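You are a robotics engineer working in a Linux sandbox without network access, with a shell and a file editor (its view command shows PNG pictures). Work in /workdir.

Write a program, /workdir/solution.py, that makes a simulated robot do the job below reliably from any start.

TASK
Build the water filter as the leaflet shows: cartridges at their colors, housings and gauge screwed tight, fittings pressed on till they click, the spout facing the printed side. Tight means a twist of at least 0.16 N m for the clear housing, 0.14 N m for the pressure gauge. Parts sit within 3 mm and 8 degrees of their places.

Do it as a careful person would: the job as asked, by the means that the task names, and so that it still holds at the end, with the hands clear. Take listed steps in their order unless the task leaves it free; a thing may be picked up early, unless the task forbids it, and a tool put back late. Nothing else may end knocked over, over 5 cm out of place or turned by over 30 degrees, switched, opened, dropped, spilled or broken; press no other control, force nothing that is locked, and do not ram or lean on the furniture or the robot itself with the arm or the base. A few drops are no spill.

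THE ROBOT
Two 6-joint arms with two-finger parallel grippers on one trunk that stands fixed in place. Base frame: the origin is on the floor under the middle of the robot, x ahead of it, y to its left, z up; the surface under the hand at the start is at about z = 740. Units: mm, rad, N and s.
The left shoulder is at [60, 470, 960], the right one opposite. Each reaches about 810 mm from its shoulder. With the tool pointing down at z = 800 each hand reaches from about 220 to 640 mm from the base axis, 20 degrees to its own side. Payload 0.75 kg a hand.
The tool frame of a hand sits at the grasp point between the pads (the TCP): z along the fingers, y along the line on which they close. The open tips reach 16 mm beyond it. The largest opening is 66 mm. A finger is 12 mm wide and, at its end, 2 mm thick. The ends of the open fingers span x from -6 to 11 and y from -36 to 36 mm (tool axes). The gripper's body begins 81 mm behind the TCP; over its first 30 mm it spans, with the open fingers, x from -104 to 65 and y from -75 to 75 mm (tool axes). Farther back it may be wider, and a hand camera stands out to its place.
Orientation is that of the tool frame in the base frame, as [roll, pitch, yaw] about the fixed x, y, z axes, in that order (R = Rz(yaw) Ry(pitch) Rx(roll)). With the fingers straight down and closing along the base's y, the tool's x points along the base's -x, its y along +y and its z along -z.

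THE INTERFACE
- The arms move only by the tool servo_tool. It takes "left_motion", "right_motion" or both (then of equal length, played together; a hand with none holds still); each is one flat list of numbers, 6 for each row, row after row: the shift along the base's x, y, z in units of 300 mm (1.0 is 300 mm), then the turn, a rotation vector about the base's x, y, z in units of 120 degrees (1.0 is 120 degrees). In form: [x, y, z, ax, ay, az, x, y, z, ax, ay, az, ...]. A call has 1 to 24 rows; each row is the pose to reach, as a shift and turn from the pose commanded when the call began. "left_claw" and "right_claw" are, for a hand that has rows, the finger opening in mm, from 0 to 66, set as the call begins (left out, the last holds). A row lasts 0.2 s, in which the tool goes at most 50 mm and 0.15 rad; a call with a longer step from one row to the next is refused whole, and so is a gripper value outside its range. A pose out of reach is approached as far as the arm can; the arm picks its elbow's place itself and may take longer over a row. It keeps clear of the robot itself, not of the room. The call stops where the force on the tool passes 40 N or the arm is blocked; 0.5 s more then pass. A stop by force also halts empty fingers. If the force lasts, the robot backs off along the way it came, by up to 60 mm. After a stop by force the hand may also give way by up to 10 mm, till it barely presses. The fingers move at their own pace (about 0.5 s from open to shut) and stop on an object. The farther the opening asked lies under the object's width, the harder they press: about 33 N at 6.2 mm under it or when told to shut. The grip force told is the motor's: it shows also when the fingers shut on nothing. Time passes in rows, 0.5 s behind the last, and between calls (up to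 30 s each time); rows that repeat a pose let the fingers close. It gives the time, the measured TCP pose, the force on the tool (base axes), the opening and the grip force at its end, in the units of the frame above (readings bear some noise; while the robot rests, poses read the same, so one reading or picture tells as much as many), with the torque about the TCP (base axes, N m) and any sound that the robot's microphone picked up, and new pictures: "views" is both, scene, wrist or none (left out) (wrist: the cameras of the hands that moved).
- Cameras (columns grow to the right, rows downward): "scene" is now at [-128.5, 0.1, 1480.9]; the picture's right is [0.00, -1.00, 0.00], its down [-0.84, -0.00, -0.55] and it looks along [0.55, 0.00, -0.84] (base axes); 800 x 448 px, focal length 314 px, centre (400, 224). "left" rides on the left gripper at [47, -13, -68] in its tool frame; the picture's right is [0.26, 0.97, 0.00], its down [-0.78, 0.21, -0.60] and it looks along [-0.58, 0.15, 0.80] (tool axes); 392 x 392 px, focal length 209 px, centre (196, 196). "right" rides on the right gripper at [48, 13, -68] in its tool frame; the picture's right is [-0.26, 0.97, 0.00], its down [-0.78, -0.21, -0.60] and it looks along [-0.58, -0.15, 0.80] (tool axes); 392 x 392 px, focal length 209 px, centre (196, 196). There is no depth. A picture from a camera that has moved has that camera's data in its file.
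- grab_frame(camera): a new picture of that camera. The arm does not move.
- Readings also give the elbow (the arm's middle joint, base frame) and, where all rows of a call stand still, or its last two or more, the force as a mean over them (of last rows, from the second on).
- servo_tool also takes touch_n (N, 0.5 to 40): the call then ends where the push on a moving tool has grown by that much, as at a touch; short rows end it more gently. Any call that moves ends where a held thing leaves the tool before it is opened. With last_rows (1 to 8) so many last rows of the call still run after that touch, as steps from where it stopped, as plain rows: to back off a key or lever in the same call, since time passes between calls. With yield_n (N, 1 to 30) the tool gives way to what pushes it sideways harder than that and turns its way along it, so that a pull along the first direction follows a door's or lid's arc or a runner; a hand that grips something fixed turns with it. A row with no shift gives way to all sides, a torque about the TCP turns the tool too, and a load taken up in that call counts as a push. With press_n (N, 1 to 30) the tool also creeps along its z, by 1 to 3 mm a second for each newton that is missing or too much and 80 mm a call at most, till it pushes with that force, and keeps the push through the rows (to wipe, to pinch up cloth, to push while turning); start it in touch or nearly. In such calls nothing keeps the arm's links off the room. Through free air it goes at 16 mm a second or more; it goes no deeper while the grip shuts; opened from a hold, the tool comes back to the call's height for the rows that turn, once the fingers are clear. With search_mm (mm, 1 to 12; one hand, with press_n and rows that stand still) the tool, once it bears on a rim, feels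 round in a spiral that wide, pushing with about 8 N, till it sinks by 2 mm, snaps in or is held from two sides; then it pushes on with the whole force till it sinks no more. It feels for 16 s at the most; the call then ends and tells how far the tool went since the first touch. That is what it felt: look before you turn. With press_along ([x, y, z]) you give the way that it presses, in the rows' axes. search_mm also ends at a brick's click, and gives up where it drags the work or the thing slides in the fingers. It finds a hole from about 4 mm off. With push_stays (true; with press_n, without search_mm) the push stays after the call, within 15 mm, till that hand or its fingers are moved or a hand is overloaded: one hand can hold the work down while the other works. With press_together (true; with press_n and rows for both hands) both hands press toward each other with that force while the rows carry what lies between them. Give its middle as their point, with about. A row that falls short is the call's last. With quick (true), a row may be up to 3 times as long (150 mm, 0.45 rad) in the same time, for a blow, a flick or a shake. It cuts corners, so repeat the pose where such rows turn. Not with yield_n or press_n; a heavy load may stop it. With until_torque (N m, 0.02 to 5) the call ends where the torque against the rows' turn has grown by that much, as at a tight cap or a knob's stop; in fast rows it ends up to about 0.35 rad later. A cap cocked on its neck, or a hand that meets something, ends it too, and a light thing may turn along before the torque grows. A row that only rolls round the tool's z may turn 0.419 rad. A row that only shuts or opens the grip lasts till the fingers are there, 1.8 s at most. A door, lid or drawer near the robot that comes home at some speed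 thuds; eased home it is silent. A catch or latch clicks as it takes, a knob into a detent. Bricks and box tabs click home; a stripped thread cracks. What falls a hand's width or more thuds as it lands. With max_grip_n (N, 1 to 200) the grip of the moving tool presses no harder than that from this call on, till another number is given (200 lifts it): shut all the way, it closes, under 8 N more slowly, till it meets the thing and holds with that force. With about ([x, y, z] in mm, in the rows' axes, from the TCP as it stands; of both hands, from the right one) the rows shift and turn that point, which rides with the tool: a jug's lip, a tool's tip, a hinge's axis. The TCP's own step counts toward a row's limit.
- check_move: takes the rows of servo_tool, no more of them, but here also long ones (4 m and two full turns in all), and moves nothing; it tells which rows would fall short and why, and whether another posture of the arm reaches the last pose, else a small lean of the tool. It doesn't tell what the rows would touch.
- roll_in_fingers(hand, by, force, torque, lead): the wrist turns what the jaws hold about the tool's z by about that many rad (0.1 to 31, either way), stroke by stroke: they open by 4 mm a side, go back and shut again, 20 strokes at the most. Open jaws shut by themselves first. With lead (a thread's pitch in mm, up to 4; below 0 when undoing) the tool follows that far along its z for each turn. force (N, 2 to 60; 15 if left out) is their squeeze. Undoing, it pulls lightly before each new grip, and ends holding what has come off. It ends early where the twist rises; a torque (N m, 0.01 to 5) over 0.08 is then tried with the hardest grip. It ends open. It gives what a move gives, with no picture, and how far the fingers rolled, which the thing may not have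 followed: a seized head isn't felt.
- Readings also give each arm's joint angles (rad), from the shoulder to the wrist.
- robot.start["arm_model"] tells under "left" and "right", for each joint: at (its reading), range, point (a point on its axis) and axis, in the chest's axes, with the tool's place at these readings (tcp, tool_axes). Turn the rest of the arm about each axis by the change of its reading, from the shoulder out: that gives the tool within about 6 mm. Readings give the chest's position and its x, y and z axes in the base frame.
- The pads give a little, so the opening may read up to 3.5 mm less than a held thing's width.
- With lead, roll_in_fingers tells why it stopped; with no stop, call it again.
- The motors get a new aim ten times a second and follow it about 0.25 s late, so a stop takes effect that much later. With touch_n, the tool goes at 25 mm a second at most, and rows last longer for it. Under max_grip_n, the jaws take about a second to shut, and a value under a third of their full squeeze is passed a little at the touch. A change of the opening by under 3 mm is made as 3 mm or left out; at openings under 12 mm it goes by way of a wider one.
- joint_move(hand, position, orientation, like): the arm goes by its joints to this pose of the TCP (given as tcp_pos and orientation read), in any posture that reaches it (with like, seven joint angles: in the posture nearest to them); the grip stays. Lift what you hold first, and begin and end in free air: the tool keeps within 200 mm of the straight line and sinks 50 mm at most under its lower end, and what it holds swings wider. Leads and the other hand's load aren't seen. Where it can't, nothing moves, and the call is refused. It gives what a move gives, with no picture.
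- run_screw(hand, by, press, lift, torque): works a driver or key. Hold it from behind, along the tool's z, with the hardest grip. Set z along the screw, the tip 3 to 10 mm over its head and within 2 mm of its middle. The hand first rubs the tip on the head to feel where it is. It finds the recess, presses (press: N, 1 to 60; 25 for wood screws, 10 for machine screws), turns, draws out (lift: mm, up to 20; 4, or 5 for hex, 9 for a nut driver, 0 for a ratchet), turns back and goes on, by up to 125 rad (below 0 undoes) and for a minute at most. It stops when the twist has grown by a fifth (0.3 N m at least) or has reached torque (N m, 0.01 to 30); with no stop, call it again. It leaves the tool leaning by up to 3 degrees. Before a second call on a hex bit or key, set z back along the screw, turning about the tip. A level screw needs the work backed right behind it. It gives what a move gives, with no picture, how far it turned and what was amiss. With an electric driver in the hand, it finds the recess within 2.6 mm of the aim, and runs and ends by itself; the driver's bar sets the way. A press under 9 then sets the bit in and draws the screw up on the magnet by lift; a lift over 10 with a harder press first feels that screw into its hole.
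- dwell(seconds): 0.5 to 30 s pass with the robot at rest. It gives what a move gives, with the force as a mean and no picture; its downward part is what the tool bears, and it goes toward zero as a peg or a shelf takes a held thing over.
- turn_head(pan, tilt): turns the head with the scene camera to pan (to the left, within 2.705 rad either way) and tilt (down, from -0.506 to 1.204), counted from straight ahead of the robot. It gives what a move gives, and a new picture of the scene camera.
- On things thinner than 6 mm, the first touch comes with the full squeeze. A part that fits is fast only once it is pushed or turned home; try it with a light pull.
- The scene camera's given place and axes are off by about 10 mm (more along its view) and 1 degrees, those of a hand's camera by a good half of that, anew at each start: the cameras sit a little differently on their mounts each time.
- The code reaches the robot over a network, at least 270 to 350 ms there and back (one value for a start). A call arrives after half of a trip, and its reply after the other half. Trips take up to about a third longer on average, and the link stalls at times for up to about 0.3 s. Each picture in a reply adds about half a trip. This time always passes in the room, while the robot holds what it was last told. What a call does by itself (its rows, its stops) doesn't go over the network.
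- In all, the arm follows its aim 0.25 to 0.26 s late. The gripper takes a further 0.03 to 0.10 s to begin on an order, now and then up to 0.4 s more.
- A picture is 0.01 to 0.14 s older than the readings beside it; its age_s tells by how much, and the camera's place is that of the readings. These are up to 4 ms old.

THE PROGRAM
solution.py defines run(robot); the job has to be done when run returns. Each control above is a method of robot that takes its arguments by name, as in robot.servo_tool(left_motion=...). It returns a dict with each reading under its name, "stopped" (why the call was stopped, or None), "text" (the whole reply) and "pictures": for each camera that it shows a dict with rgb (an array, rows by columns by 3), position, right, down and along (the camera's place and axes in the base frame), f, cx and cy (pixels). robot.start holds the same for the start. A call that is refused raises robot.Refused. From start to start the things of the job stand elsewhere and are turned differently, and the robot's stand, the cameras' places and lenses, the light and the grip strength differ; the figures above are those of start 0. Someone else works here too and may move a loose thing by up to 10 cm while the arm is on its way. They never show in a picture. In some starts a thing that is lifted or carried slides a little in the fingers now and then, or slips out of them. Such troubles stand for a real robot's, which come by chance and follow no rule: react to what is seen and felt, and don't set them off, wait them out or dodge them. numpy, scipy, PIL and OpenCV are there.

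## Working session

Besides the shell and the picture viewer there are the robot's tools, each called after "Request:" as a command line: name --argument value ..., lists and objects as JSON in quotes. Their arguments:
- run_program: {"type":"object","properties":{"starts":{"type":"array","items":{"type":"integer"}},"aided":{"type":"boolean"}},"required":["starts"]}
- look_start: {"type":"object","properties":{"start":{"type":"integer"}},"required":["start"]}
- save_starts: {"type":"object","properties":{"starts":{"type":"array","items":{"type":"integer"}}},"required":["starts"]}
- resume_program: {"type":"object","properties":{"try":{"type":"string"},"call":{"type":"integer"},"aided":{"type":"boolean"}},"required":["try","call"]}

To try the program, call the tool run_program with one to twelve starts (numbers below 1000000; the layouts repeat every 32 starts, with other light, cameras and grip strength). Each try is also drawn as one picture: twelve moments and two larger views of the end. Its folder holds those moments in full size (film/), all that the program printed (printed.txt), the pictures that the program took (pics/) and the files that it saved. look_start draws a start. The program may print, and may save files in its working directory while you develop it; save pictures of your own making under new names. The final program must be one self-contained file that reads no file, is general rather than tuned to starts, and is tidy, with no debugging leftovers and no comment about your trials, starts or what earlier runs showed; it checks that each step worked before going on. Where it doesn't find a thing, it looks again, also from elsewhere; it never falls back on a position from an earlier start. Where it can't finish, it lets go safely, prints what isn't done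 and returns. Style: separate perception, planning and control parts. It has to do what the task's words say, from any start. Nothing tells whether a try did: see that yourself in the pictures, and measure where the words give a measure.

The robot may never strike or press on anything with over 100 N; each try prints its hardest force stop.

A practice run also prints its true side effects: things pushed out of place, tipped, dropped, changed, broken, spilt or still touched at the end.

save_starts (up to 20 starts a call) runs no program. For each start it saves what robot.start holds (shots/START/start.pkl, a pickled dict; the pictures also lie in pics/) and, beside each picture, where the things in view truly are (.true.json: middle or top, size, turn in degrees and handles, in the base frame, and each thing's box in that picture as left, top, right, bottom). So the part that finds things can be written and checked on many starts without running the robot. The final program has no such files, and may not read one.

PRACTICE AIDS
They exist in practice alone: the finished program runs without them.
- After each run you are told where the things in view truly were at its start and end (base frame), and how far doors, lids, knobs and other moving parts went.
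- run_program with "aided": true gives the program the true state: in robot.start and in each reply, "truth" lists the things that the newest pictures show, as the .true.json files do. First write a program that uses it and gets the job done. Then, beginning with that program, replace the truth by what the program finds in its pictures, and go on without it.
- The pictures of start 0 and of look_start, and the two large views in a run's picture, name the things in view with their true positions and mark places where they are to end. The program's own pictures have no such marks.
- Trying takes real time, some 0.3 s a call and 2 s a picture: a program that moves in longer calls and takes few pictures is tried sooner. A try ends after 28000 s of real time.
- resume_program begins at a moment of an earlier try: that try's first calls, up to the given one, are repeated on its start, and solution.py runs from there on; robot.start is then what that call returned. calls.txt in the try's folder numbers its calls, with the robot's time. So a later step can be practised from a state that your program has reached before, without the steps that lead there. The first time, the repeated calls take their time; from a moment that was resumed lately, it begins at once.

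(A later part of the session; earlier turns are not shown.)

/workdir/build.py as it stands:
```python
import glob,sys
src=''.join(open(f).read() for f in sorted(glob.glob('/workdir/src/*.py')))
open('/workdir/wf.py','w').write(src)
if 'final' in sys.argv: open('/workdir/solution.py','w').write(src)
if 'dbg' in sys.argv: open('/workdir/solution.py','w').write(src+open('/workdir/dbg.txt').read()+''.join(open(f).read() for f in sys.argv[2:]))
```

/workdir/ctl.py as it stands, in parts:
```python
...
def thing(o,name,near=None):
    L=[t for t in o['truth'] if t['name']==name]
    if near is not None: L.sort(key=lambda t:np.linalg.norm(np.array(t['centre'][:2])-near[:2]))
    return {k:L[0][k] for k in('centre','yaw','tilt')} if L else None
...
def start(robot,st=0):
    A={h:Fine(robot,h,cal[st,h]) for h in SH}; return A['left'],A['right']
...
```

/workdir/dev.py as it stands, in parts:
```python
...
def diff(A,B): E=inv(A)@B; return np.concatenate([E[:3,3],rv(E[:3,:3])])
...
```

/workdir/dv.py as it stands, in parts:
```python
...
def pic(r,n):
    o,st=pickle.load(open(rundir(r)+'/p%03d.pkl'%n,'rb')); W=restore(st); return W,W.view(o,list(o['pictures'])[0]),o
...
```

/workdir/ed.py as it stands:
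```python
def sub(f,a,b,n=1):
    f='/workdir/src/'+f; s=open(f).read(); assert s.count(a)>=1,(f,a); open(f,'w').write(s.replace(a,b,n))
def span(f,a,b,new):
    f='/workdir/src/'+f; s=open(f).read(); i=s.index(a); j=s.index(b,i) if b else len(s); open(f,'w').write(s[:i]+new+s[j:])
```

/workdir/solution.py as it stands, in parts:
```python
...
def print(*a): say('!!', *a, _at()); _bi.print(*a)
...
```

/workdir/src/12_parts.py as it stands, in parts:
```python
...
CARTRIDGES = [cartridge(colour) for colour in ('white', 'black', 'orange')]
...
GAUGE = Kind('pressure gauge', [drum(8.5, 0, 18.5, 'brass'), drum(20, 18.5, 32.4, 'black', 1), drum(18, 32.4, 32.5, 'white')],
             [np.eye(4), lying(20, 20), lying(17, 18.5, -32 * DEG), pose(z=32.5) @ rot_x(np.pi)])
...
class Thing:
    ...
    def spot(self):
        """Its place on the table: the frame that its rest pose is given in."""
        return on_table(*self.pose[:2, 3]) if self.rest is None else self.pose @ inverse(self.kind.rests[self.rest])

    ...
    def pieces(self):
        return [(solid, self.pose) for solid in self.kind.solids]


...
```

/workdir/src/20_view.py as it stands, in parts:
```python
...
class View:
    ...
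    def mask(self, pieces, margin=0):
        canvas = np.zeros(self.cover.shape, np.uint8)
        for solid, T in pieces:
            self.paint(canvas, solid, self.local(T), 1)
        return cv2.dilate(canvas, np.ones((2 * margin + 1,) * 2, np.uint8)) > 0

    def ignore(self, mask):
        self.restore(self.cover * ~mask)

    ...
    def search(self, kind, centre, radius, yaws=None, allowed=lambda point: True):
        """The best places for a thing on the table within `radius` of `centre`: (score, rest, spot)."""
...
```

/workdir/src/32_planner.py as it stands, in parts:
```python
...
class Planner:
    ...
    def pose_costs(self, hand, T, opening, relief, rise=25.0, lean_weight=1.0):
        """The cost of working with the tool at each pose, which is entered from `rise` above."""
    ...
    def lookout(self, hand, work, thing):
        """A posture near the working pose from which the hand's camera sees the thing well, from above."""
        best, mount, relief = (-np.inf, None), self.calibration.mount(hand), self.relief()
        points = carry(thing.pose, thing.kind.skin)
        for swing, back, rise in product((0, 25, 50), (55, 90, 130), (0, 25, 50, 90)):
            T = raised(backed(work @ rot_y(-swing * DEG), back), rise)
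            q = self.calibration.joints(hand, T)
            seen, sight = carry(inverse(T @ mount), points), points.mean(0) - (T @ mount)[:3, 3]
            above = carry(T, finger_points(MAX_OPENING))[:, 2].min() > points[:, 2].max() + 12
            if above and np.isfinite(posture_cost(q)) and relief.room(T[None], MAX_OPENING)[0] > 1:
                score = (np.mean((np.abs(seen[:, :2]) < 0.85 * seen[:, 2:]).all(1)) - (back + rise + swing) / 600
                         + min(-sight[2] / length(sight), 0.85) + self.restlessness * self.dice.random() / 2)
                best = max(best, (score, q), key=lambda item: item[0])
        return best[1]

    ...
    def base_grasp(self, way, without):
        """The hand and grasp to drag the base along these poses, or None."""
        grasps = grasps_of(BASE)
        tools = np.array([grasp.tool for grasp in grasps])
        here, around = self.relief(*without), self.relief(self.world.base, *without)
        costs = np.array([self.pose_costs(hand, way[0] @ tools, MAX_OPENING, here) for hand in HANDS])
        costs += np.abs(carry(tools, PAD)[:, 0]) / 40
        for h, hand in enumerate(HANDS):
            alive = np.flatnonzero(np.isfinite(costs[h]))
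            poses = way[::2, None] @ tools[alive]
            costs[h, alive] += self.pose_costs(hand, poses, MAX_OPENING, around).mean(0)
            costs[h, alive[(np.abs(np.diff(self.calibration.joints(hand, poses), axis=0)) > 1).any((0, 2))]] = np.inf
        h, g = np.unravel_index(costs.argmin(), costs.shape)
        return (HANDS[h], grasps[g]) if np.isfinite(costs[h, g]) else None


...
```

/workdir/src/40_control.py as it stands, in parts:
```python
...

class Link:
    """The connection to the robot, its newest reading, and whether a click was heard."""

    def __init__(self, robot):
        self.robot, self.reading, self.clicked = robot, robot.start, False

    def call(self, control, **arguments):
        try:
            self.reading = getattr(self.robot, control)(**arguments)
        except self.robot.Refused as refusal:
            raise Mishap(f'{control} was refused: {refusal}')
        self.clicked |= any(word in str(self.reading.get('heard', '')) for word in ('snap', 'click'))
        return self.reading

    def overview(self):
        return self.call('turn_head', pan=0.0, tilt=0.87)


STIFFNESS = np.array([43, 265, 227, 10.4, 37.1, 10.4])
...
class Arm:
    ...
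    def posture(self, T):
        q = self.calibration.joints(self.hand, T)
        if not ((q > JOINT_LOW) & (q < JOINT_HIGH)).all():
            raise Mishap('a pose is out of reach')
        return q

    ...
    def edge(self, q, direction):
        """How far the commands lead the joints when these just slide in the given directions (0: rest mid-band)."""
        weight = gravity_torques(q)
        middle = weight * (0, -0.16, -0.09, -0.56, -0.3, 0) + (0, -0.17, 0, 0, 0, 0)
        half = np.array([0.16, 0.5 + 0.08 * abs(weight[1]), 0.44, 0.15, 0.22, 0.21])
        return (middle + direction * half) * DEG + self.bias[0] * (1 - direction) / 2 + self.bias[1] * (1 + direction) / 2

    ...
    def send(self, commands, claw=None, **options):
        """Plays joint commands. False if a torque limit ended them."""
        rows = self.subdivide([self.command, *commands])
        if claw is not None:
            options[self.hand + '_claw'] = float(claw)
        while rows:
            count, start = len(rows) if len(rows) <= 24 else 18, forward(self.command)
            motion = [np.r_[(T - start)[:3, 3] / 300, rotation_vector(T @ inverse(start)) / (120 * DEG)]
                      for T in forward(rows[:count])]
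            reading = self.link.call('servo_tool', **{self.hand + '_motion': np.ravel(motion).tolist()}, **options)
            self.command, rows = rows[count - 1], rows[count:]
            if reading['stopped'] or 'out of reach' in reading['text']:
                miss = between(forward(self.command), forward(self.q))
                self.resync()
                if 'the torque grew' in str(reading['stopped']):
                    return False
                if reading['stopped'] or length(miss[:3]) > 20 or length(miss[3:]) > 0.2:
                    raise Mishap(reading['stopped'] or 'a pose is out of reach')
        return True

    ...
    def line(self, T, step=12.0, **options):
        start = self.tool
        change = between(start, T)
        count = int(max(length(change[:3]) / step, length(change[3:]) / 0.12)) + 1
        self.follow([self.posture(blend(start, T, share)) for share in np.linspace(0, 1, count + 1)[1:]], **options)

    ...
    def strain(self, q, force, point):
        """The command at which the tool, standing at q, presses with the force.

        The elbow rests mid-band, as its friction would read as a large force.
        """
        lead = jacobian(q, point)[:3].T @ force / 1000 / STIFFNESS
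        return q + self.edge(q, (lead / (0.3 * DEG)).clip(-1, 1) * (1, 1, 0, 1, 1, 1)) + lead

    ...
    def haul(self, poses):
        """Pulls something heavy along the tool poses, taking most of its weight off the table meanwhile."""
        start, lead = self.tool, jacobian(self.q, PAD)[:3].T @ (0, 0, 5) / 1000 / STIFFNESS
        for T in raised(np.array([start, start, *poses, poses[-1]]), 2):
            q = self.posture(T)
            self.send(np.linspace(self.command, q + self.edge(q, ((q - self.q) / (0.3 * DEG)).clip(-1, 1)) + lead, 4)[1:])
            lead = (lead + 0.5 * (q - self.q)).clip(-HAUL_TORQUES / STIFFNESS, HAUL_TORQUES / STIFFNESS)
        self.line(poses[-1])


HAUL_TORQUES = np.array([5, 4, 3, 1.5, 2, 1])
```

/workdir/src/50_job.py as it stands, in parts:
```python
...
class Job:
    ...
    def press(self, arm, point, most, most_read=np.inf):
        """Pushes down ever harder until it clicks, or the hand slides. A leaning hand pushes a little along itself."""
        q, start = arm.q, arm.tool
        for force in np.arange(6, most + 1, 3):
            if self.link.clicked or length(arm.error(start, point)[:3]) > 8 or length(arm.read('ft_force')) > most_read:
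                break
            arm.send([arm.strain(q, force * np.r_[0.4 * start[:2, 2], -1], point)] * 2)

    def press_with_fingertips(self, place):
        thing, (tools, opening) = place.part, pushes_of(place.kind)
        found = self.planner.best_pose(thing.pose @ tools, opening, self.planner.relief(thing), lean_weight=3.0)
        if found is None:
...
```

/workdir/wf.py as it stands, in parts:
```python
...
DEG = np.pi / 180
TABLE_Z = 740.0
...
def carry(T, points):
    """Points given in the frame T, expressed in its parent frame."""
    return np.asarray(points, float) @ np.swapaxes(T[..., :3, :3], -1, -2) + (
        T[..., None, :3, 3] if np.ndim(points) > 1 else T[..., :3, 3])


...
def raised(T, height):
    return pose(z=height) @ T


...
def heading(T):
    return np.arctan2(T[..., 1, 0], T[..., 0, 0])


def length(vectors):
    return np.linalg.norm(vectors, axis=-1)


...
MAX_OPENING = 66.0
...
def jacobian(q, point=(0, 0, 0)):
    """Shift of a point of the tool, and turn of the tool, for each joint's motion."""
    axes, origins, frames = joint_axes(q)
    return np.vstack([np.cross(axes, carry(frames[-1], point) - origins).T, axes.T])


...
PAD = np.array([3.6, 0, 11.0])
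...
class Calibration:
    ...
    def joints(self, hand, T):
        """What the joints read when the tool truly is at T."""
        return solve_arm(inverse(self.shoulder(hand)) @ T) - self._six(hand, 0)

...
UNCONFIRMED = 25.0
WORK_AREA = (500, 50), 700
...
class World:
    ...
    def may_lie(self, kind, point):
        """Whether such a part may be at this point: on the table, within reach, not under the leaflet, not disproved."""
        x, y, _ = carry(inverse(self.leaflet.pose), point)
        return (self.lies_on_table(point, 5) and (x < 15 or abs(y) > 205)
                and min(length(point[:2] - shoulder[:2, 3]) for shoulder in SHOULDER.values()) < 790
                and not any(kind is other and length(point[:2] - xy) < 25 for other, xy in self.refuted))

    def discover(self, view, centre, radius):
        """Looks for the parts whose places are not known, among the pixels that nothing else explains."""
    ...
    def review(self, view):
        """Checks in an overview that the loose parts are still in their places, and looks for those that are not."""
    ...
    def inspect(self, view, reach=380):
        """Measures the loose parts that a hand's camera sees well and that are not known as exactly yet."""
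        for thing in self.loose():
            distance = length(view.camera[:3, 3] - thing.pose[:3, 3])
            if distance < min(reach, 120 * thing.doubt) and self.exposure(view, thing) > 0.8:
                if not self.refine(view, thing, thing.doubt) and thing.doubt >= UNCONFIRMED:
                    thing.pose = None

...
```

```bash
cd /workdir; awk '$1>=112 && $1<=118' runs/032_start7/c.txt; grep -n "STOP.*limit\|  drag \|dragged" runs/03[1-3]*/t.txt | cut -c1-170
```

```text
runs/031_start0/t.txt:26:  drag left [438.6  57.2] [440.3 146.8] turn -20 lean 10 [62 p22 264s]
runs/031_start0/t.txt:30:    dragged [-1.9 -0.8  0.   0.   0.  -0.3] [93 p23 324s]
runs/031_start0/t.txt:41:  drag left [439.9 146.2] [439.9 206.2] turn 0 lean 0 [118 p28 388s]
runs/031_start0/t.txt:45:    dragged [-4.7 -2.2  0.   0.   0.   0.1] [151 p29 448s]
runs/031_start1/t.txt:49:  drag right [475.5 -18.1] [375.5 -18.1] turn 0 lean 10 [138 p34 405s]
runs/031_start1/t.txt:53:    dragged [-0.5  1.2  0.   0.   0.  -0.4] [175 p35 470s]
runs/031_start14/t.txt:21:  drag right [317.8 -25.9] [337.8  -5.9] turn 0 lean 0 [64 p22 329s]
runs/031_start14/t.txt:25:    dragged [ 0.1  0.3  0.   0.   0.  -0.3] [97 p23 385s]
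runs/031_start14/t.txt:58:      STOP stopped in row 2 (right hand): the force on the tool passed its limit at 40 N (the reading
runs/031_start15/t.txt:24:  drag left [393.7  23.5] [373.7  48.4] turn -10 lean 0 [63 p22 300s]
runs/031_start15/t.txt:28:    dragged [-0.9 -0.7  0.   0.   0.  -0.4] [99 p23 362s]
runs/031_start16/t.txt:25:  drag left [460.4  89.9] [400.4 189.9] turn 0 lean 0 [89 p26 269s]
runs/031_start16/t.txt:29:    dragged [-1.   0.1  0.   0.   0.  -0.3] [126 p27 326s]
runs/031_start2/t.txt:35:  drag left [484.5  27.4] [357.7 -11.1] turn 90 lean 10 [85 p26 330s]
runs/031_start2/t.txt:39:    dragged [1.1 2.4 0.  0.  0.  0. ] [115 p27 381s]
runs/031_start2/t.txt:41:  drag right [352.  -18.5] [335.5  -4.4] turn 30 lean 0 [119 p28 395s]
runs/031_start2/t.txt:45:    dragged [-1.6 -1.3  0.   0.   0.   0.2] [153 p29 451s]
runs/031_start2/t.txt:47:  drag right [337.   -9.6] [337.1  -4.7] turn 10 lean 0 [157 p30 465s]
runs/031_start2/t.txt:51:    dragged [-0.7  0.6  0.   0.   0.  -0.5] [192 p31 520s]
runs/031_start2/t.txt:110:      STOP stopped in row 2 (right hand): the force on the tool passed its limit at 40 N (the reading
runs/031_start3/t.txt:36:  drag right [426.4 -39.8] [349.5  20.6] turn -110 lean 0 [112 p30 394s]
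runs/031_start3/t.txt:40:    dragged [-0.8  0.4  0.   0.   0.  -1. ] [142 p31 449s]
runs/031_start7/t.txt:30:  drag right [407.5  -2.6] [367.5 -42.6] turn 0 lean 10 [101 p26 322s]
runs/031_start7/t.txt:34:    dragged [ 1.1 -1.4  0.   0.   0.   0.1] [135 p27 385s]
runs/031_start7/t.txt:58:      STOP stopped in row 2 (right hand): the force on the tool passed its limit at 40 N (the reading
runs/031_start7/t.txt:76:      STOP stopped in row 2 (right hand): the force on the tool passed its limit at 40 N (the reading
runs/031_start7/t.txt:77:      STOP stopped in row 7 (right hand): the force on the tool passed its limit at 40 N (the reading
runs/032_start10/t.txt:21:  drag left [443.2   1. ] [381.9  61.9] turn -40 lean 10 [62 p22 256s]
runs/032_start10/t.txt:25:    dragged [ 0.8  2.   0.   0.   0.  -0.6] [98 p23 318s]
runs/032_start10/t.txt:27:  drag left [382.7  64.5] [343.7  49.3] turn 10 lean 0 [102 p24 331s]
runs/032_start10/t.txt:31:    dragged [-0.3  0.6  0.   0.   0.   0.3] [137 p25 388s]
runs/032_start10/t.txt:33:  drag left [343.1  47.9] [363.1  47.9] turn 0 lean 0 [141 p26 401s]
runs/032_start10/t.txt:37:    dragged [ 0.4 -1.3  0.   0.   0.   0.2] [173 p27 456s]
runs/032_start11/t.txt:39:  drag left [440.5  -3.9] [382.6 186.6] turn 20 lean 20 [109 p30 356s]
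runs/032_start11/t.txt:43:    dragged [-1.1  0.5  0.   0.   0.  -0.1] [144 p31 418s]
runs/032_start12/t.txt:39:  drag left [460.4  53.8] [422.1 184.2] turn 20 lean 10 [116 p30 404s]
runs/032_start12/t.txt:43:    dragged [-2.8  0.3  0.   0.   0.   0.4] [149 p31 465s]
runs/032_start14/t.txt:21:  drag right [318.  -25.7] [338.   -5.7] turn 0 lean 0 [64 p22 294s]
runs/032_start14/t.txt:25:    dragged [-0.4  0.9  0.   0.   0.  -0.6] [94 p23 351s]
runs/032_start4/t.txt:30:  drag left [521.7 125.2] [506.  219.1] turn -30 lean 10 [83 p26 315s]
runs/032_start4/t.txt:34:    dragged [-2.5 -1.5  0.   0.   0.  -0.8] [113 p27 370s]
runs/032_start5/t.txt:22:  drag left [495.2 155.4] [475.  200.2] turn 10 lean 0 [62 p22 307s]
runs/032_start5/t.txt:26:    dragged [-0.1 -0.   0.   0.   0.   0.1] [97 p23 372s]
runs/032_start5/t.txt:77:      STOP stopped in row 2 (left hand): the force on the tool passed its limit at 40 N (the readings
runs/032_start6/t.txt:20:  drag right [369.8 -16.6] [367.2  -8.6] turn -70 lean 0 [62 p22 298s]
runs/032_start6/t.txt:24:    dragged [ 1.  -0.2  0.   0.   0.   0.2] [95 p23 357s]
runs/032_start6/t.txt:26:  drag left [369.4  -0.6] [364.6  -9. ] turn -20 lean 0 [99 p24 369s]
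runs/032_start6/t.txt:30:    dragged [ 0.5  0.3  0.   0.   0.  -0.6] [133 p25 423s]
runs/032_start7/t.txt:31:  drag right [407.6  -2.7] [367.6 -42.7] turn 0 lean 10 [100 p26 353s]
runs/032_start7/t.txt:35:      STOP stopped in row 3 (right hand): the force on the tool passed its limit at 40 N (the reading
runs/032_start7/t.txt:46:  drag left [406.   -3.7] [366.  -43.7] turn 0 lean 10 [152 p32 471s]
runs/032_start7/t.txt:50:    dragged [-1.1  1.2  0.   0.   0.   0. ] [187 p33 526s]
runs/032_start7/t.txt:78:      STOP stopped in row 2 (right hand): the force on the tool passed its limit at 40 N (the reading
runs/032_start8/t.txt:19:  drag left [488.5  48.2] [366.3  23.8] turn -10 lean 0 [62 p22 265s]
runs/032_start8/t.txt:23:    dragged [-2.   2.4  0.   0.   0.  -0.3] [93 p23 326s]
runs/032_start9/t.txt:34:  drag left [499.3  -8.3] [388.9 120.7] turn -100 lean 30 [87 p26 371s]
runs/032_start9/t.txt:38:      STOP stopped in row 3 (left hand): the force on the tool passed its limit at 40 N (the readings
runs/032_start9/t.txt:41:  drag left [495.3  -2.9] [403.7 125. ] turn -100 lean 30 [107 p28 414s]
runs/032_start9/t.txt:45:      STOP stopped in row 3 (left hand): the force on the tool passed its limit at 40 N (the readings
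runs/032_start9/t.txt:48:  drag left [492.    2.6] [379.6 114.2] turn -90 lean 30 [129 p30 454s]
runs/032_start9/t.txt:52:      STOP stopped in row 3 (left hand): the force on the tool passed its limit at 40 N (the readings
runs/032_start9/t.txt:55:  drag left [488.1   8.1] [374.9  99. ] turn -90 lean 30 [146 p32 490s]
runs/032_start9/t.txt:59:    dragged [-4.2 -2.3  0.   0.   0.   0.2] [181 p33 553s]
runs/032_start9/t.txt:62:  drag left [366.5 114.3] [394.4 112. ] turn -50 lean 10 [185 p34 569s]
runs/032_start9/t.txt:66:    dragged [-0.9  0.2  0.   0.   0.  -0.4] [217 p35 619s]
runs/033_start9/t.txt:2:  drag left [499.3  -8.3] [388.9 120.7] turn -100 lean 30 [3 p1 7s]
runs/033_start9/t.txt:10:  drag left [405.   90.6] [377.2 105.4] turn -60 lean 0 [40 p3 53s]
runs/033_start9/t.txt:14:    dragged [-1.   0.1  0.   0.   0.  -0.9] [73 p4 93s]
runs/033_start9/t.txt:17:  drag left [370.7 116.6] [372.4 107. ] turn -20 lean 0 [77 p5 107s]
runs/033_start9/t.txt:21:    dragged [ 0.6 -0.1  0.   0.   0.  -0. ] [109 p6 144s]awk: fatal: cannot open file `runs/032_start7/c.txt' for reading: No such file or directory
```

```bash
cd /workdir; cat src/00_geometry.py | sed -n 1,115p; sed -n 1,147p src/10_models.py
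```

```text
"""Builds the three-stage water filter with two arms, as its leaflet shows.

The file has five parts: models (shapes and arm kinematics), perception (what is where), planning
(which hand, which grasp, which way), control (moving the soft arms precisely) and the job itself.
Lengths are in mm, angles in rad, forces in N; poses are 4x4 matrices.
"""
from dataclasses import dataclass, field
from functools import cache, cached_property
from itertools import product

import cv2
import numpy as np
from scipy.optimize import nnls
from scipy.spatial import ConvexHull
from scipy.spatial.transform import Rotation

DEG = np.pi / 180
TABLE_Z = 740.0
HANDS = ('left', 'right')


# ======================================================================================== geometry

def pose(x=0.0, y=0.0, z=0.0):
    """A pure shift; like the turns below it takes arrays and then gives arrays of poses."""
    out = np.zeros(np.broadcast(x, y, z).shape + (4, 4)) + np.eye(4)
    out[..., 0, 3], out[..., 1, 3], out[..., 2, 3] = x, y, z
    return out


def _turn(angle, i, j):
    out = np.zeros(np.shape(angle) + (4, 4)) + np.eye(4)
    out[..., i, i] = out[..., j, j] = np.cos(angle)
    out[..., j, i] = np.sin(angle)
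    out[..., i, j] = -out[..., j, i]
    return out


def rot_x(angle):
    return _turn(angle, 1, 2)


def rot_y(angle):
    return _turn(angle, 2, 0)


def rot_z(angle):
    return _turn(angle, 0, 1)


def frame(axes, origin):
    out = np.eye(4)
    out[:3, :3], out[:3, 3] = axes, origin
    return out


def inverse(T):
    return np.linalg.inv(T)


def carry(T, points):
    """Points given in the frame T, expressed in its parent frame."""
    return np.asarray(points, float) @ np.swapaxes(T[..., :3, :3], -1, -2) + (
        T[..., None, :3, 3] if np.ndim(points) > 1 else T[..., :3, 3])


def rotation_vector(R):
    return Rotation.from_matrix(R[:3, :3]).as_rotvec()


def twist(six):
    """The pose with the given shift and rotation vector."""
    return frame(cv2.Rodrigues(np.array(six[3:], float))[0], six[:3])


def between(A, B):
    """Shift and rotation vector that lead from A to B, in the axes of A."""
    step = inverse(A) @ B
    return np.r_[step[:3, 3], rotation_vector(step)]


def blend(A, B, share):
    return A @ twist(between(A, B) * share)


def raised(T, height):
    return pose(z=height) @ T


def backed(T, distance):
    return T @ pose(z=-distance)


def on_table(x, y, yaw=0.0):
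    return pose(x, y, TABLE_Z) @ rot_z(yaw)


def heading(T):
    return np.arctan2(T[..., 1, 0], T[..., 0, 0])


def length(vectors):
    return np.linalg.norm(vectors, axis=-1)


def spread(shift, turn):
    """Covariance of a small pose error from its deviations in mm and in degrees."""
    return np.diag(np.r_[np.ones(3) * shift, np.ones(3) * turn * DEG] ** 2)


def covariance_at(T, covariance):
    """A pose's covariance as it shows in the frame T that is fixed to it."""
    R = T[:3, :3].T
    A = np.block([[R, R @ np.cross(T[:3, 3], np.eye(3))], [0 * R, R]])
    return A @ covariance @ A.T


# ========================================================================================== models

SHOULDER = {'left': pose(60, 470, 960), 'right': pose(60, -470, 960)}
JOINT_SIGN = {'left': np.array([-1, 1, 1, -1, 1, -1]), 'right': np.ones(6)}
JOINT_LOW = np.array([-3.054, -1.815, 0.035, -3.054, -1.832, -3.054])
JOINT_HIGH = np.array([3.054, 1.2217, 3.106, 3.054, 2.199, 3.054])
ELBOW_OFFSET, LINK, HAND_LENGTH = 60.0, 300.0, 200.0
MAX_OPENING = 66.0


def links(q):
    """Frames of the six links and of the tool, seen from the shoulder."""
    q = np.moveaxis(np.asarray(q), -1, 0)
    waist = rot_z(q[0])
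    upper = waist @ rot_y(q[1])
    fore = upper @ pose(ELBOW_OFFSET, 0, LINK) @ rot_y(q[2])
    roll = fore @ pose(z=LINK) @ rot_z(q[3])
    pitch = roll @ rot_y(q[4])
    hand = pitch @ rot_z(q[5])
    return waist, upper, fore, roll, pitch, hand, hand @ pose(z=HAND_LENGTH)


def forward(q):
    return links(q)[-1]


def solve_arm(T):
    """Joint angles (elbow up, wrist bent down) for tool poses seen from the shoulder; NaN out of reach."""
    wrist = T[..., :3, 3] - HAND_LENGTH * T[..., :3, 2]
    upper, offset = np.hypot(ELBOW_OFFSET, LINK), np.arctan2(ELBOW_OFFSET, LINK)
    cosine = (length(wrist) ** 2 - upper ** 2 - LINK ** 2) / (2 * upper * LINK)
    bend = np.arccos(np.where(np.abs(cosine) <= 1, cosine, np.nan))
    q1 = np.arctan2(wrist[..., 1], wrist[..., 0])
    q2 = (np.arctan2(length(wrist[..., :2]), wrist[..., 2]) - offset
          - np.arctan2(LINK * np.sin(bend), upper + LINK * np.cos(bend)))
    q3 = bend + offset
    M = rot_y(-q2 - q3) @ rot_z(-q1) @ T
    return np.stack([q1, q2, q3, np.arctan2(M[..., 1, 2], M[..., 0, 2]), np.arccos(np.clip(M[..., 2, 2], -1, 1)),
                     np.arctan2(M[..., 2, 1], -M[..., 2, 0])], -1)


def joint_axes(q):
    frames = links(q)
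    axes = np.array([F[:3, k] for F, k in zip(frames, (2, 1, 1, 2, 1, 2))])
    return axes, np.array([F[:3, 3] for F in frames[:6]]), frames


def jacobian(q, point=(0, 0, 0)):
    """Shift of a point of the tool, and turn of the tool, for each joint's motion."""
    axes, origins, frames = joint_axes(q)
    return np.vstack([np.cross(axes, carry(frames[-1], point) - origins).T, axes.T])


def gravity_torques(q):
    axes, origins, frames = joint_axes(q)
    torques = np.zeros(6)
    for kg, link, centre in ((0.79, 1, (20, 0, 227)), (0.74, 2, (0, 0, 186)), (0.115, 4, (0, 0, 45)),
                             (0.75, 5, (-10, 0, 100))):
        moments = np.cross(carry(frames[link], centre) - origins, (0, 0, -9.81e-3 * kg))
        torques[:link + 1] += (axes * moments).sum(1)[:link + 1]
    return torques


@dataclass(eq=False)
class Solid:
    """A convex piece of a thing. Only sharp ones have an outline that can be measured."""
    vertices: np.ndarray
    material: str
    sharp: bool = True

    @cached_property
    def planes(self):
        return np.unique(ConvexHull(self.vertices).equations.round(5), axis=0)

    @cached_property
    def axis(self):
        """The direction in which it is longest."""
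        return np.linalg.svd(self.vertices - self.vertices.mean(0), full_matrices=False)[2][0]

    def moved(self, T):
        return Solid(carry(T, self.vertices), self.material, self.sharp)


def box(xs, ys, zs, material, sharp=True):
    return Solid(np.array(list(product(xs, ys, zs)), float), material, sharp)


def drum(radius, bottom, top, material, chamfer=0.0, x=0.0, y=0.0, sharp=True, sides=32):
    """An upright cylinder whose upper edge may be chamfered."""
    rings = [(bottom, radius), (top - chamfer, radius)] + [(top, radius - chamfer)] * (chamfer > 0)
    angles = np.arange(sides) * 2 * np.pi / sides
    scale = 2 / (1 + np.cos(np.pi / sides))
    return Solid(np.array([(x + scale * r * np.cos(a), y + scale * r * np.sin(a), z) for z, r in rings for a in angles]),
                 material, sharp)


def rod(radius, start, end, material, chamfer=0.0):
    """A cylinder between two points (x, z) of the xz plane."""
    step = np.subtract(end, start)
    upright = drum(radius, 0, length(step), material, chamfer, sides=16)
    return upright.moved(pose(start[0], 0, start[1]) @ rot_y(np.arctan2(*step)))


def surface_points(solids, gap):
    """Points all over the solids, about `gap` apart; corners come first."""
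    points = [solid.vertices for solid in solids]
    for solid in solids:
        for corners in solid.vertices[ConvexHull(solid.vertices).simplices]:
            n = int(np.ptp(corners, axis=0).max() / gap * 1.5) + 1
            points.append(np.array([(i, j, n - i - j) for i in range(n + 1) for j in range(n + 1 - i)]) @ corners / n)
    points = np.vstack(points)
    return points[np.unique(np.round(points / gap), axis=0, return_index=True)[1]]


def finger_solids(opening):
    """The ends of both fingers in the tool frame, and masks for their upper parts."""
    tip = [(8.5, 0, 16.4), (-1.3, 0, 16.4), (8.5, 1.8, 16.4), (-1.3, 2, 16.4), (13, 2, -8), (-9.3, 2.2, -8),
           (13, 11, -8), (-9.3, 11, -8), (18.7, 4, -32), (-18.3, 4.6, -32), (18.7, 22, -32), (-18.3, 19, -32)]
    root = [(x, y, z) for xs, ys, z in (((-20, 22), (1, 22), -24), ((-32, 34), (1, 32), -44), ((-30, 32), (1, 34), -62))
            for x in xs for y in ys]
    return [Solid((np.array(corners) + (0, opening / 2, 0)) * (1, side, 1), material, material != 'mask')
            for corners, material in ((tip, 'black'), (root, 'mask')) for side in (-1, 1)]


HAND_BODY = [box((-36, 30), (-78, 78), (-110, -70), 'mask'), box((-114, -36), (-24, 24), (-150, -92), 'mask'),
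             drum(15, -27, 27, 'mask', sides=12).moved(pose(50, 0, -82) @ rot_x(np.pi / 2)),
             drum(38, -245, -110, 'mask', sides=8)]
TCP = np.zeros(3)
PAD = np.array([3.6, 0, 11.0])
FINGERTIP = np.array([3.6, 0, 16.4])

PLATE_TOP, BOSS_TOP, POST_TOP, PORT_TOP = 26.0, 40.0, 70.0, 39.0
POSTS = [(x, 28.0) for x in (-88.0, 0.0, 88.0)]
PORTS = [(x, -44.0) for x in (-124.0, -62.0, 0.0, 62.0, 124.0)]


def base_solids():
    plate = [(sx * (150 - inset), sy * (68 - inset), z) for sx in (-1, 1) for sy in (-1, 1)
             for z, inset in ((3, 1.5), (4.5, 0), (PLATE_TOP - 1.5, 0), (PLATE_TOP, 1.5))]
    return ([Solid(np.array(plate), 'white')]
            + [box((x - 34, x + 34), (-22, -6), (PLATE_TOP, PLATE_TOP + 0.1), colour)
               for x, colour in ((0, 'black'), (88, 'orange'))]
            + [drum(23, PLATE_TOP, BOSS_TOP, 'white', 0, *post) for post in POSTS]
            + [drum(5.9, BOSS_TOP, POST_TOP, 'grey', 2, *post) for post in POSTS]
            + [drum(4.9, PLATE_TOP, PORT_TOP, 'brass' if k == 1 else 'grey', 1.5, *port) for k, port in enumerate(PORTS)])
```

```bash
cd /workdir; cat t17.py; echo ------; cat t38.py; echo -----; cat t33.py; echo ----; cat t25.py; echo ----; cat t4.py
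```

```text
from t9 import *
import t9
def why(W,P,th):
    out=[]
    for name,rel in(('all',P.relief(th)),('noleaf',P.relief(th,W.leaflet)),('onlyleaf',Relief(W.leaflet.pieces)),('none',Relief([]))):
        c=P.grasp_costs(th.kind,th.kind.alike(th.pose),rel); out.append('%s %d/%.1f'%(name,np.isfinite(c).sum(),c.min()))
    print('    WHY',th.kind.name,th.spot[:2,3],round(heading(th.spot)/DEG),'rest',th.rest,out,'obst',(lambda o:o and (o.kind.name,o.spot[:2,3]))(P.obstacle(th)),'leafx',carry(inverse(W.leaflet.pose),th.spot[:3,3])[:2])
od=t9.do
def do(W,P,th,pl,post,keep=None):
    if th.kind is SPOUT: print('    spout at',th.spot[:2,3],round(heading(th.spot)/DEG),'rest',th.rest)
    o,ok=od(W,P,th,pl,post,keep)
    if not ok: why(W,P,th)
    return o,ok
t9.do=do; t9.V=False
for s in sys.argv[1:]: t9.sim(int(s))
------
from dv import *
W,P=snap('032_start9',221); pl=Planner(W); W.calibration.state[:36]=0; R=Relief([])
for k in dict.fromkeys(PARTS):
    if k in CARTRIDGES[1:]: continue
    for r,rest in enumerate(k.rests):
        row=''
        for d in (560,620,660,690,720,750,780):
            yaws=np.arange(0,360,10)*DEG if len(k.yaws(rest))>1 else np.zeros(1)
            T=k.alike(on_table(60+d,-470,yaws)@rest,24 if len(yaws)==1 else 4)
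            c=np.stack([pl.pose_costs('right',T@g.tool,g.opening,R) for g in grasps_of(k)],-1)
            row+=' %3.0f'%(100*np.isfinite(c).any((1,2)).mean())
        print('%-18s'%k.name,r,len(grasps_of(k)),row,flush=True)
-----
from dv import *
W,P=snap('032_start9',221); pl=Planner(W)
t=[t for t in W.parts if t.kind is ELBOW][0]; print(t.spot[:3,3],heading(t.spot)/DEG,t.rest,t.doubt)
G=grasps_of(ELBOW)
c=pl.grasp_costs(ELBOW,t.pose[None],pl.relief(t))[0]; print(np.isfinite(c).sum(1))
c2=pl.grasp_costs(ELBOW,t.pose[None],Relief([]))[0]; print(np.isfinite(c2).sum(1))
for h,g in np.argwhere(np.isfinite(c2)): T=t.pose@G[g].tool; print(h,g,G[g].width,c[h,g],c2[h,g],lean(T)/DEG,T[:3,1],W.calibration.joints(HANDS[h],T)/DEG)
print(pl.obstacle(t))
for g,gr in enumerate(G):
    T=t.pose@gr.tool
    if lean(T)<80*DEG and abs(T[2,1])<.2:
        q=np.array([W.calibration.joints('right',raised(backed(T,b),h)) for h,b in ((0,0),(25,0),(4,40))])
        if np.isfinite(q[0]).all(): print(g,gr.width,'lean %.0f'%(lean(T)/DEG),(q[:,[1,2,3,4,5]]/DEG).round().tolist(),posture_cost(q),Relief([]).room(T[None],gr.opening),'%.1f'%(carry(T,finger_points(round(gr.opening)))[:,2].min()-740))
----
from dv import *
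T,o=pushes_of(SPOUT); print(len(T),sorted(set((lean(T)/DEG).round())),carry(T[:3],PAD),carry(T[:3],FINGERTIP)); print(len(grasps_of(SPOUT)),sum(g.final for g in grasps_of(SPOUT)))
for s in (0,3,7,14,15,16):
    W,v,o=pic(f'028_start{s}',14 if s not in(3,7) else 15)
    if v.size[0]<500: print(s,'hand'); continue
    old=[t.pose for t in W.parts]
    for t in W.parts: t.pose=None
    t0=time.time(); W.review(v); print(s,'%.1fs'%(time.time()-t0),[(t.kind.name,None if t.pose is None else t.spot[:2,3].round(),t.rest) for t in W.parts if t.pose is None or t.kind is SPOUT or min(length(t.pose[:2,3]-T[:2,3]) for T in old if T is not None)>20])
----
from dv import *
NAMES={'blue cap':'blue centering cap'}
def survey(s):
    L=data(s); st=pickle.load(open(f'shots/{s}/start.pkl','rb')); W=World(st); W.calibration=getcal(s)
    t=time.time(); v=W.view(L[2]['o'],'scene'); W.find_furniture(v); t1=time.time()-t
    v=W.view(L[2]['o'],'scene'); W.discover(v,W.parts,(500,50),700); out=[]
    for th in W.parts:
        T=[np.array(t['centre']) for l in L[2:] for t in l['o']['truth'] if t['name']==NAMES.get(th.kind.name,th.kind.name)]
        c=None if th.pose is None else carry(th.pose,(0,0,th.kind.height/2))
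        out.append('%2d%s'%(th.score*100,'   ' if c is None or not T else '/%-2d'%min(99,min(length(c[:2]-t[:2]) for t in T))))
    print('%2d'%s,' '.join(out),'%.0f %.0f'%(t1,time.time()-t)); return W,v
def paint(v,W):
    im=cv2.resize(v.image[:,:,::-1].astype(np.uint8),None,fx=1.5,fy=1.5)
    for s,T in W.pieces()+W.table.pieces:
        c=v.contour(s,v.local(T))
        if c is not None: cv2.polylines(im,[(((c[1]+.5)*1.5-.5)*8).astype(np.int32)],True,(0,255,0),1,8,3)
    return im[130:520,130:1070]
if __name__=='__main__':
    print('  ',' '.join(k.name.split()[-1 if k in(SEAL,ELBOW,HOUSING,GAUGE) else 0][:5].ljust(5) for k in PARTS)); ims=[]
    for s in map(int,sys.argv[1:]):
        W,v=survey(s); ims.append(paint(v,W)); pickle.dump(dict(table=W.table.pose,leaflet=W.leaflet.pose,parts=[(t.pose,t.rest) for t in W.parts]),open(f'v/w{s}.pkl','wb'))
    sheet(ims[:6],2)
```

```bash
cd /workdir; cat > e1.py <<'EOF'
from ed import *
sub('40_control.py','''class Link:
''','''class Overload(Mishap):
    """The robot stopped at its force limit; in a stretched arm, friction makes up most of that force."""


class Link:
''')
sub('40_control.py','''                if reading['stopped'] or length(miss[:3]) > 20''','''                if 'passed its limit' in str(reading['stopped']):
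                    raise Overload(reading['stopped'])
                if reading['stopped'] or length(miss[:3]) > 20''')
span('40_control.py','''        start, lead = self.tool, jacobian(self.q, PAD)''','''        self.line(poses[-1])''','''        start, lift, stops = self.tool, jacobian(self.q, PAD)[:3].T @ (0, 0, 5) / 1000 / STIFFNESS, 0
        lead = lift
        for T in raised(np.array([start, start, *poses, poses[-1]]), 2):
            q = self.posture(T)
            command = q + self.edge(q, ((q - self.q) / (0.3 * DEG)).clip(-1, 1)) + lead
            try:
                self.send(np.linspace(self.command, command, 4 + int(abs(q - self.q)[2] / (0.7 * DEG)))[1:])
                lead = (lead + 0.5 * (q - self.q)).clip(-HAUL_TORQUES / STIFFNESS, HAUL_TORQUES / STIFFNESS)
            except Overload:
                lead, stops = lift, stops + 1
                if stops > 3:
                    raise
''')
sub('50_job.py','''            arm.send([arm.strain(q, force * np.r_[0.4 * start[:2, 2], -1], point)] * 2)
''','''            try:
                arm.send([arm.strain(q, force * np.r_[0.4 * start[:2, 2], -1], point)] * 2)
            except Overload:
                break
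''')
sub('32_planner.py','''            costs[h, alive] += self.pose_costs(hand, poses, MAX_OPENING, around).mean(0)
            costs[h, alive[(np.abs(np.diff(self.calibration.joints(hand, poses), axis=0)) > 1).any((0, 2))]] = np.inf
''','''            q = np.nan_to_num(self.calibration.joints(hand, poses))
            costs[h, alive] += self.pose_costs(hand, poses, MAX_OPENING, around).mean(0) + 6 * (1.05 - q[..., 2].min(0)).clip(0)
            costs[h, alive[(np.abs(np.diff(q, axis=0)) > 1).any((0, 2))]] = np.inf
''')
sub('32_planner.py','''        points = carry(thing.pose, thing.kind.skin)
        for swing''','''        points = carry(thing.pose, thing.kind.skin)
        top = max(points[:, 2].max(), TABLE_Z + thing.kind.height * (thing.doubt >= UNCONFIRMED))
        for swing''')
sub('32_planner.py','''.min() > points[:, 2].max() + 12''','''.min() > top + 12''')
EOF
python3 e1.py; python3 build.py dbg; python3 lint.py; python3 t25.py 2>&1 | tail -8
cat > t39.py <<'EOF'
from dv import *
for n in (65,67,68,72):
    W,v,o=pic('032_start4',n)
    g=[t for t in W.parts if t.kind is GAUGE][0]; g.pose=None
    t0=time.time()
    if v.size[0]>500: W.review(v)
    else: W.discover(v,(600,300),260); W.inspect(v)
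    print(n,v.size,'%.1f'%(time.time()-t0),None if g.pose is None else (carry(g.pose,(0,0,16)),g.rest,g.doubt),[t['centre'] for t in o['truth'] if t['name']=='pressure gauge'])
EOF
python3 t39.py
```

```text
unused local angles drum
unused local scale drum
unused local arc ring_solids
unused local grid edge_offsets
unused local tilts grasps_of
unused local top pushes_of
unused local ahead pushes_of
unused local hand grasp_costs
unused local last hemmed_in
unused local relief overlook
unused local relief glances
unused local poses base_costs
unused local relief base_costs
unused local here base_grasp
unused local start send
unused local postures plan
attrs? {'Refused', 'as_rotvec', 'equations', 'from_matrix', 'simplices', 'as_matrix', 'from_euler', 'as_euler'}
long [1215, 1431]
 [ 0.85  0.   28.25]]
106 40
0 13.8s [('spout', array([ 418., -352.]), 1)]
3 17.1s [('spout', array([ 357., -402.]), 1), ('rubber seal', None, 0)]
7 13.9s [('clear housing', array([ 479., -243.]), 1), ('clear housing', array([ 606., -327.]), 1), ('spout', array([ 441., -429.]), 1), ('rubber seal', None, 0)]
14 23.1s [('orange cartridge', array([512., 145.]), 1), ('spout', array([ 365., -423.]), 1)]
15 16.3s [('spout', array([ 262., -412.]), 1)]
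16 16.7s [('clear housing', array([ 626., -129.]), 1), ('spout', array([ 325., -371.]), 1)]
65 [800 448] 2.7 (array([ 403.08, -170.41,  760.  ]), 1, 25.0) [[405.0, -174.0, 760.0]]
67 [392 392] 1.3 None [[405.0, -174.0, 760.0]]
68 [392 392] 0.8 None [[405.0, -174.0, 760.0]]
72 [392 392] 0.1 None [[405.0, -174.0, 760.0]]
```

```bash
cd /workdir; cat > t40.py <<'EOF'
from dv import *
W,v,o=pic('028_start14',14)
print([(t['name'],t['centre']) for t in o['truth'] if 'cartr' in t['name']])
print([(t.kind.name,None if t.pose is None else t.spot[:2,3].round()) for t in W.parts if t.kind in CARTRIDGES])
for t in W.parts: t.pose=None
k=CARTRIDGES[2]
v.ignore(v.mask(W.pieces(),1))
for f in v.search(k,*WORK_AREA,allowed=lambda p:W.may_lie(k,p))[:8]: print(round(f[0],2),f[1],f[2][:2,3],heading(f[2])/DEG)
cv2.imwrite('v/a.png',cv2.resize(v.image[:,:,::-1].astype(np.uint8),None,fx=2,fy=2)[200:700,300:1300])
EOF
python3 t40.py
```

```text
[('white cartridge', [368.0, 220.0, 785.0]), ('black cartridge', [489.0, 301.0, 785.0]), ('orange cartridge', [496.0, 144.0, 785.0])]
[('orange cartridge', array([497., 149.])), ('white cartridge', array([368., 224.])), ('black cartridge', array([492., 304.]))]
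0.44 1 [511.98 145.1 ] 0.0
0.43 1 [511.98 145.1 ] 180.0
0.4 0 [477.12 140.56] 0.0
0.4 1 [510.78 142.89] -12.857142857142874
0.4 0 [489.23 152.68] 0.0
0.4 1 [510.78 142.88] 167.14285714285714
0.35 0 [469.45 140.01] 0.0
0.26 1 [492.89 157.52] -128.57142857142858
```

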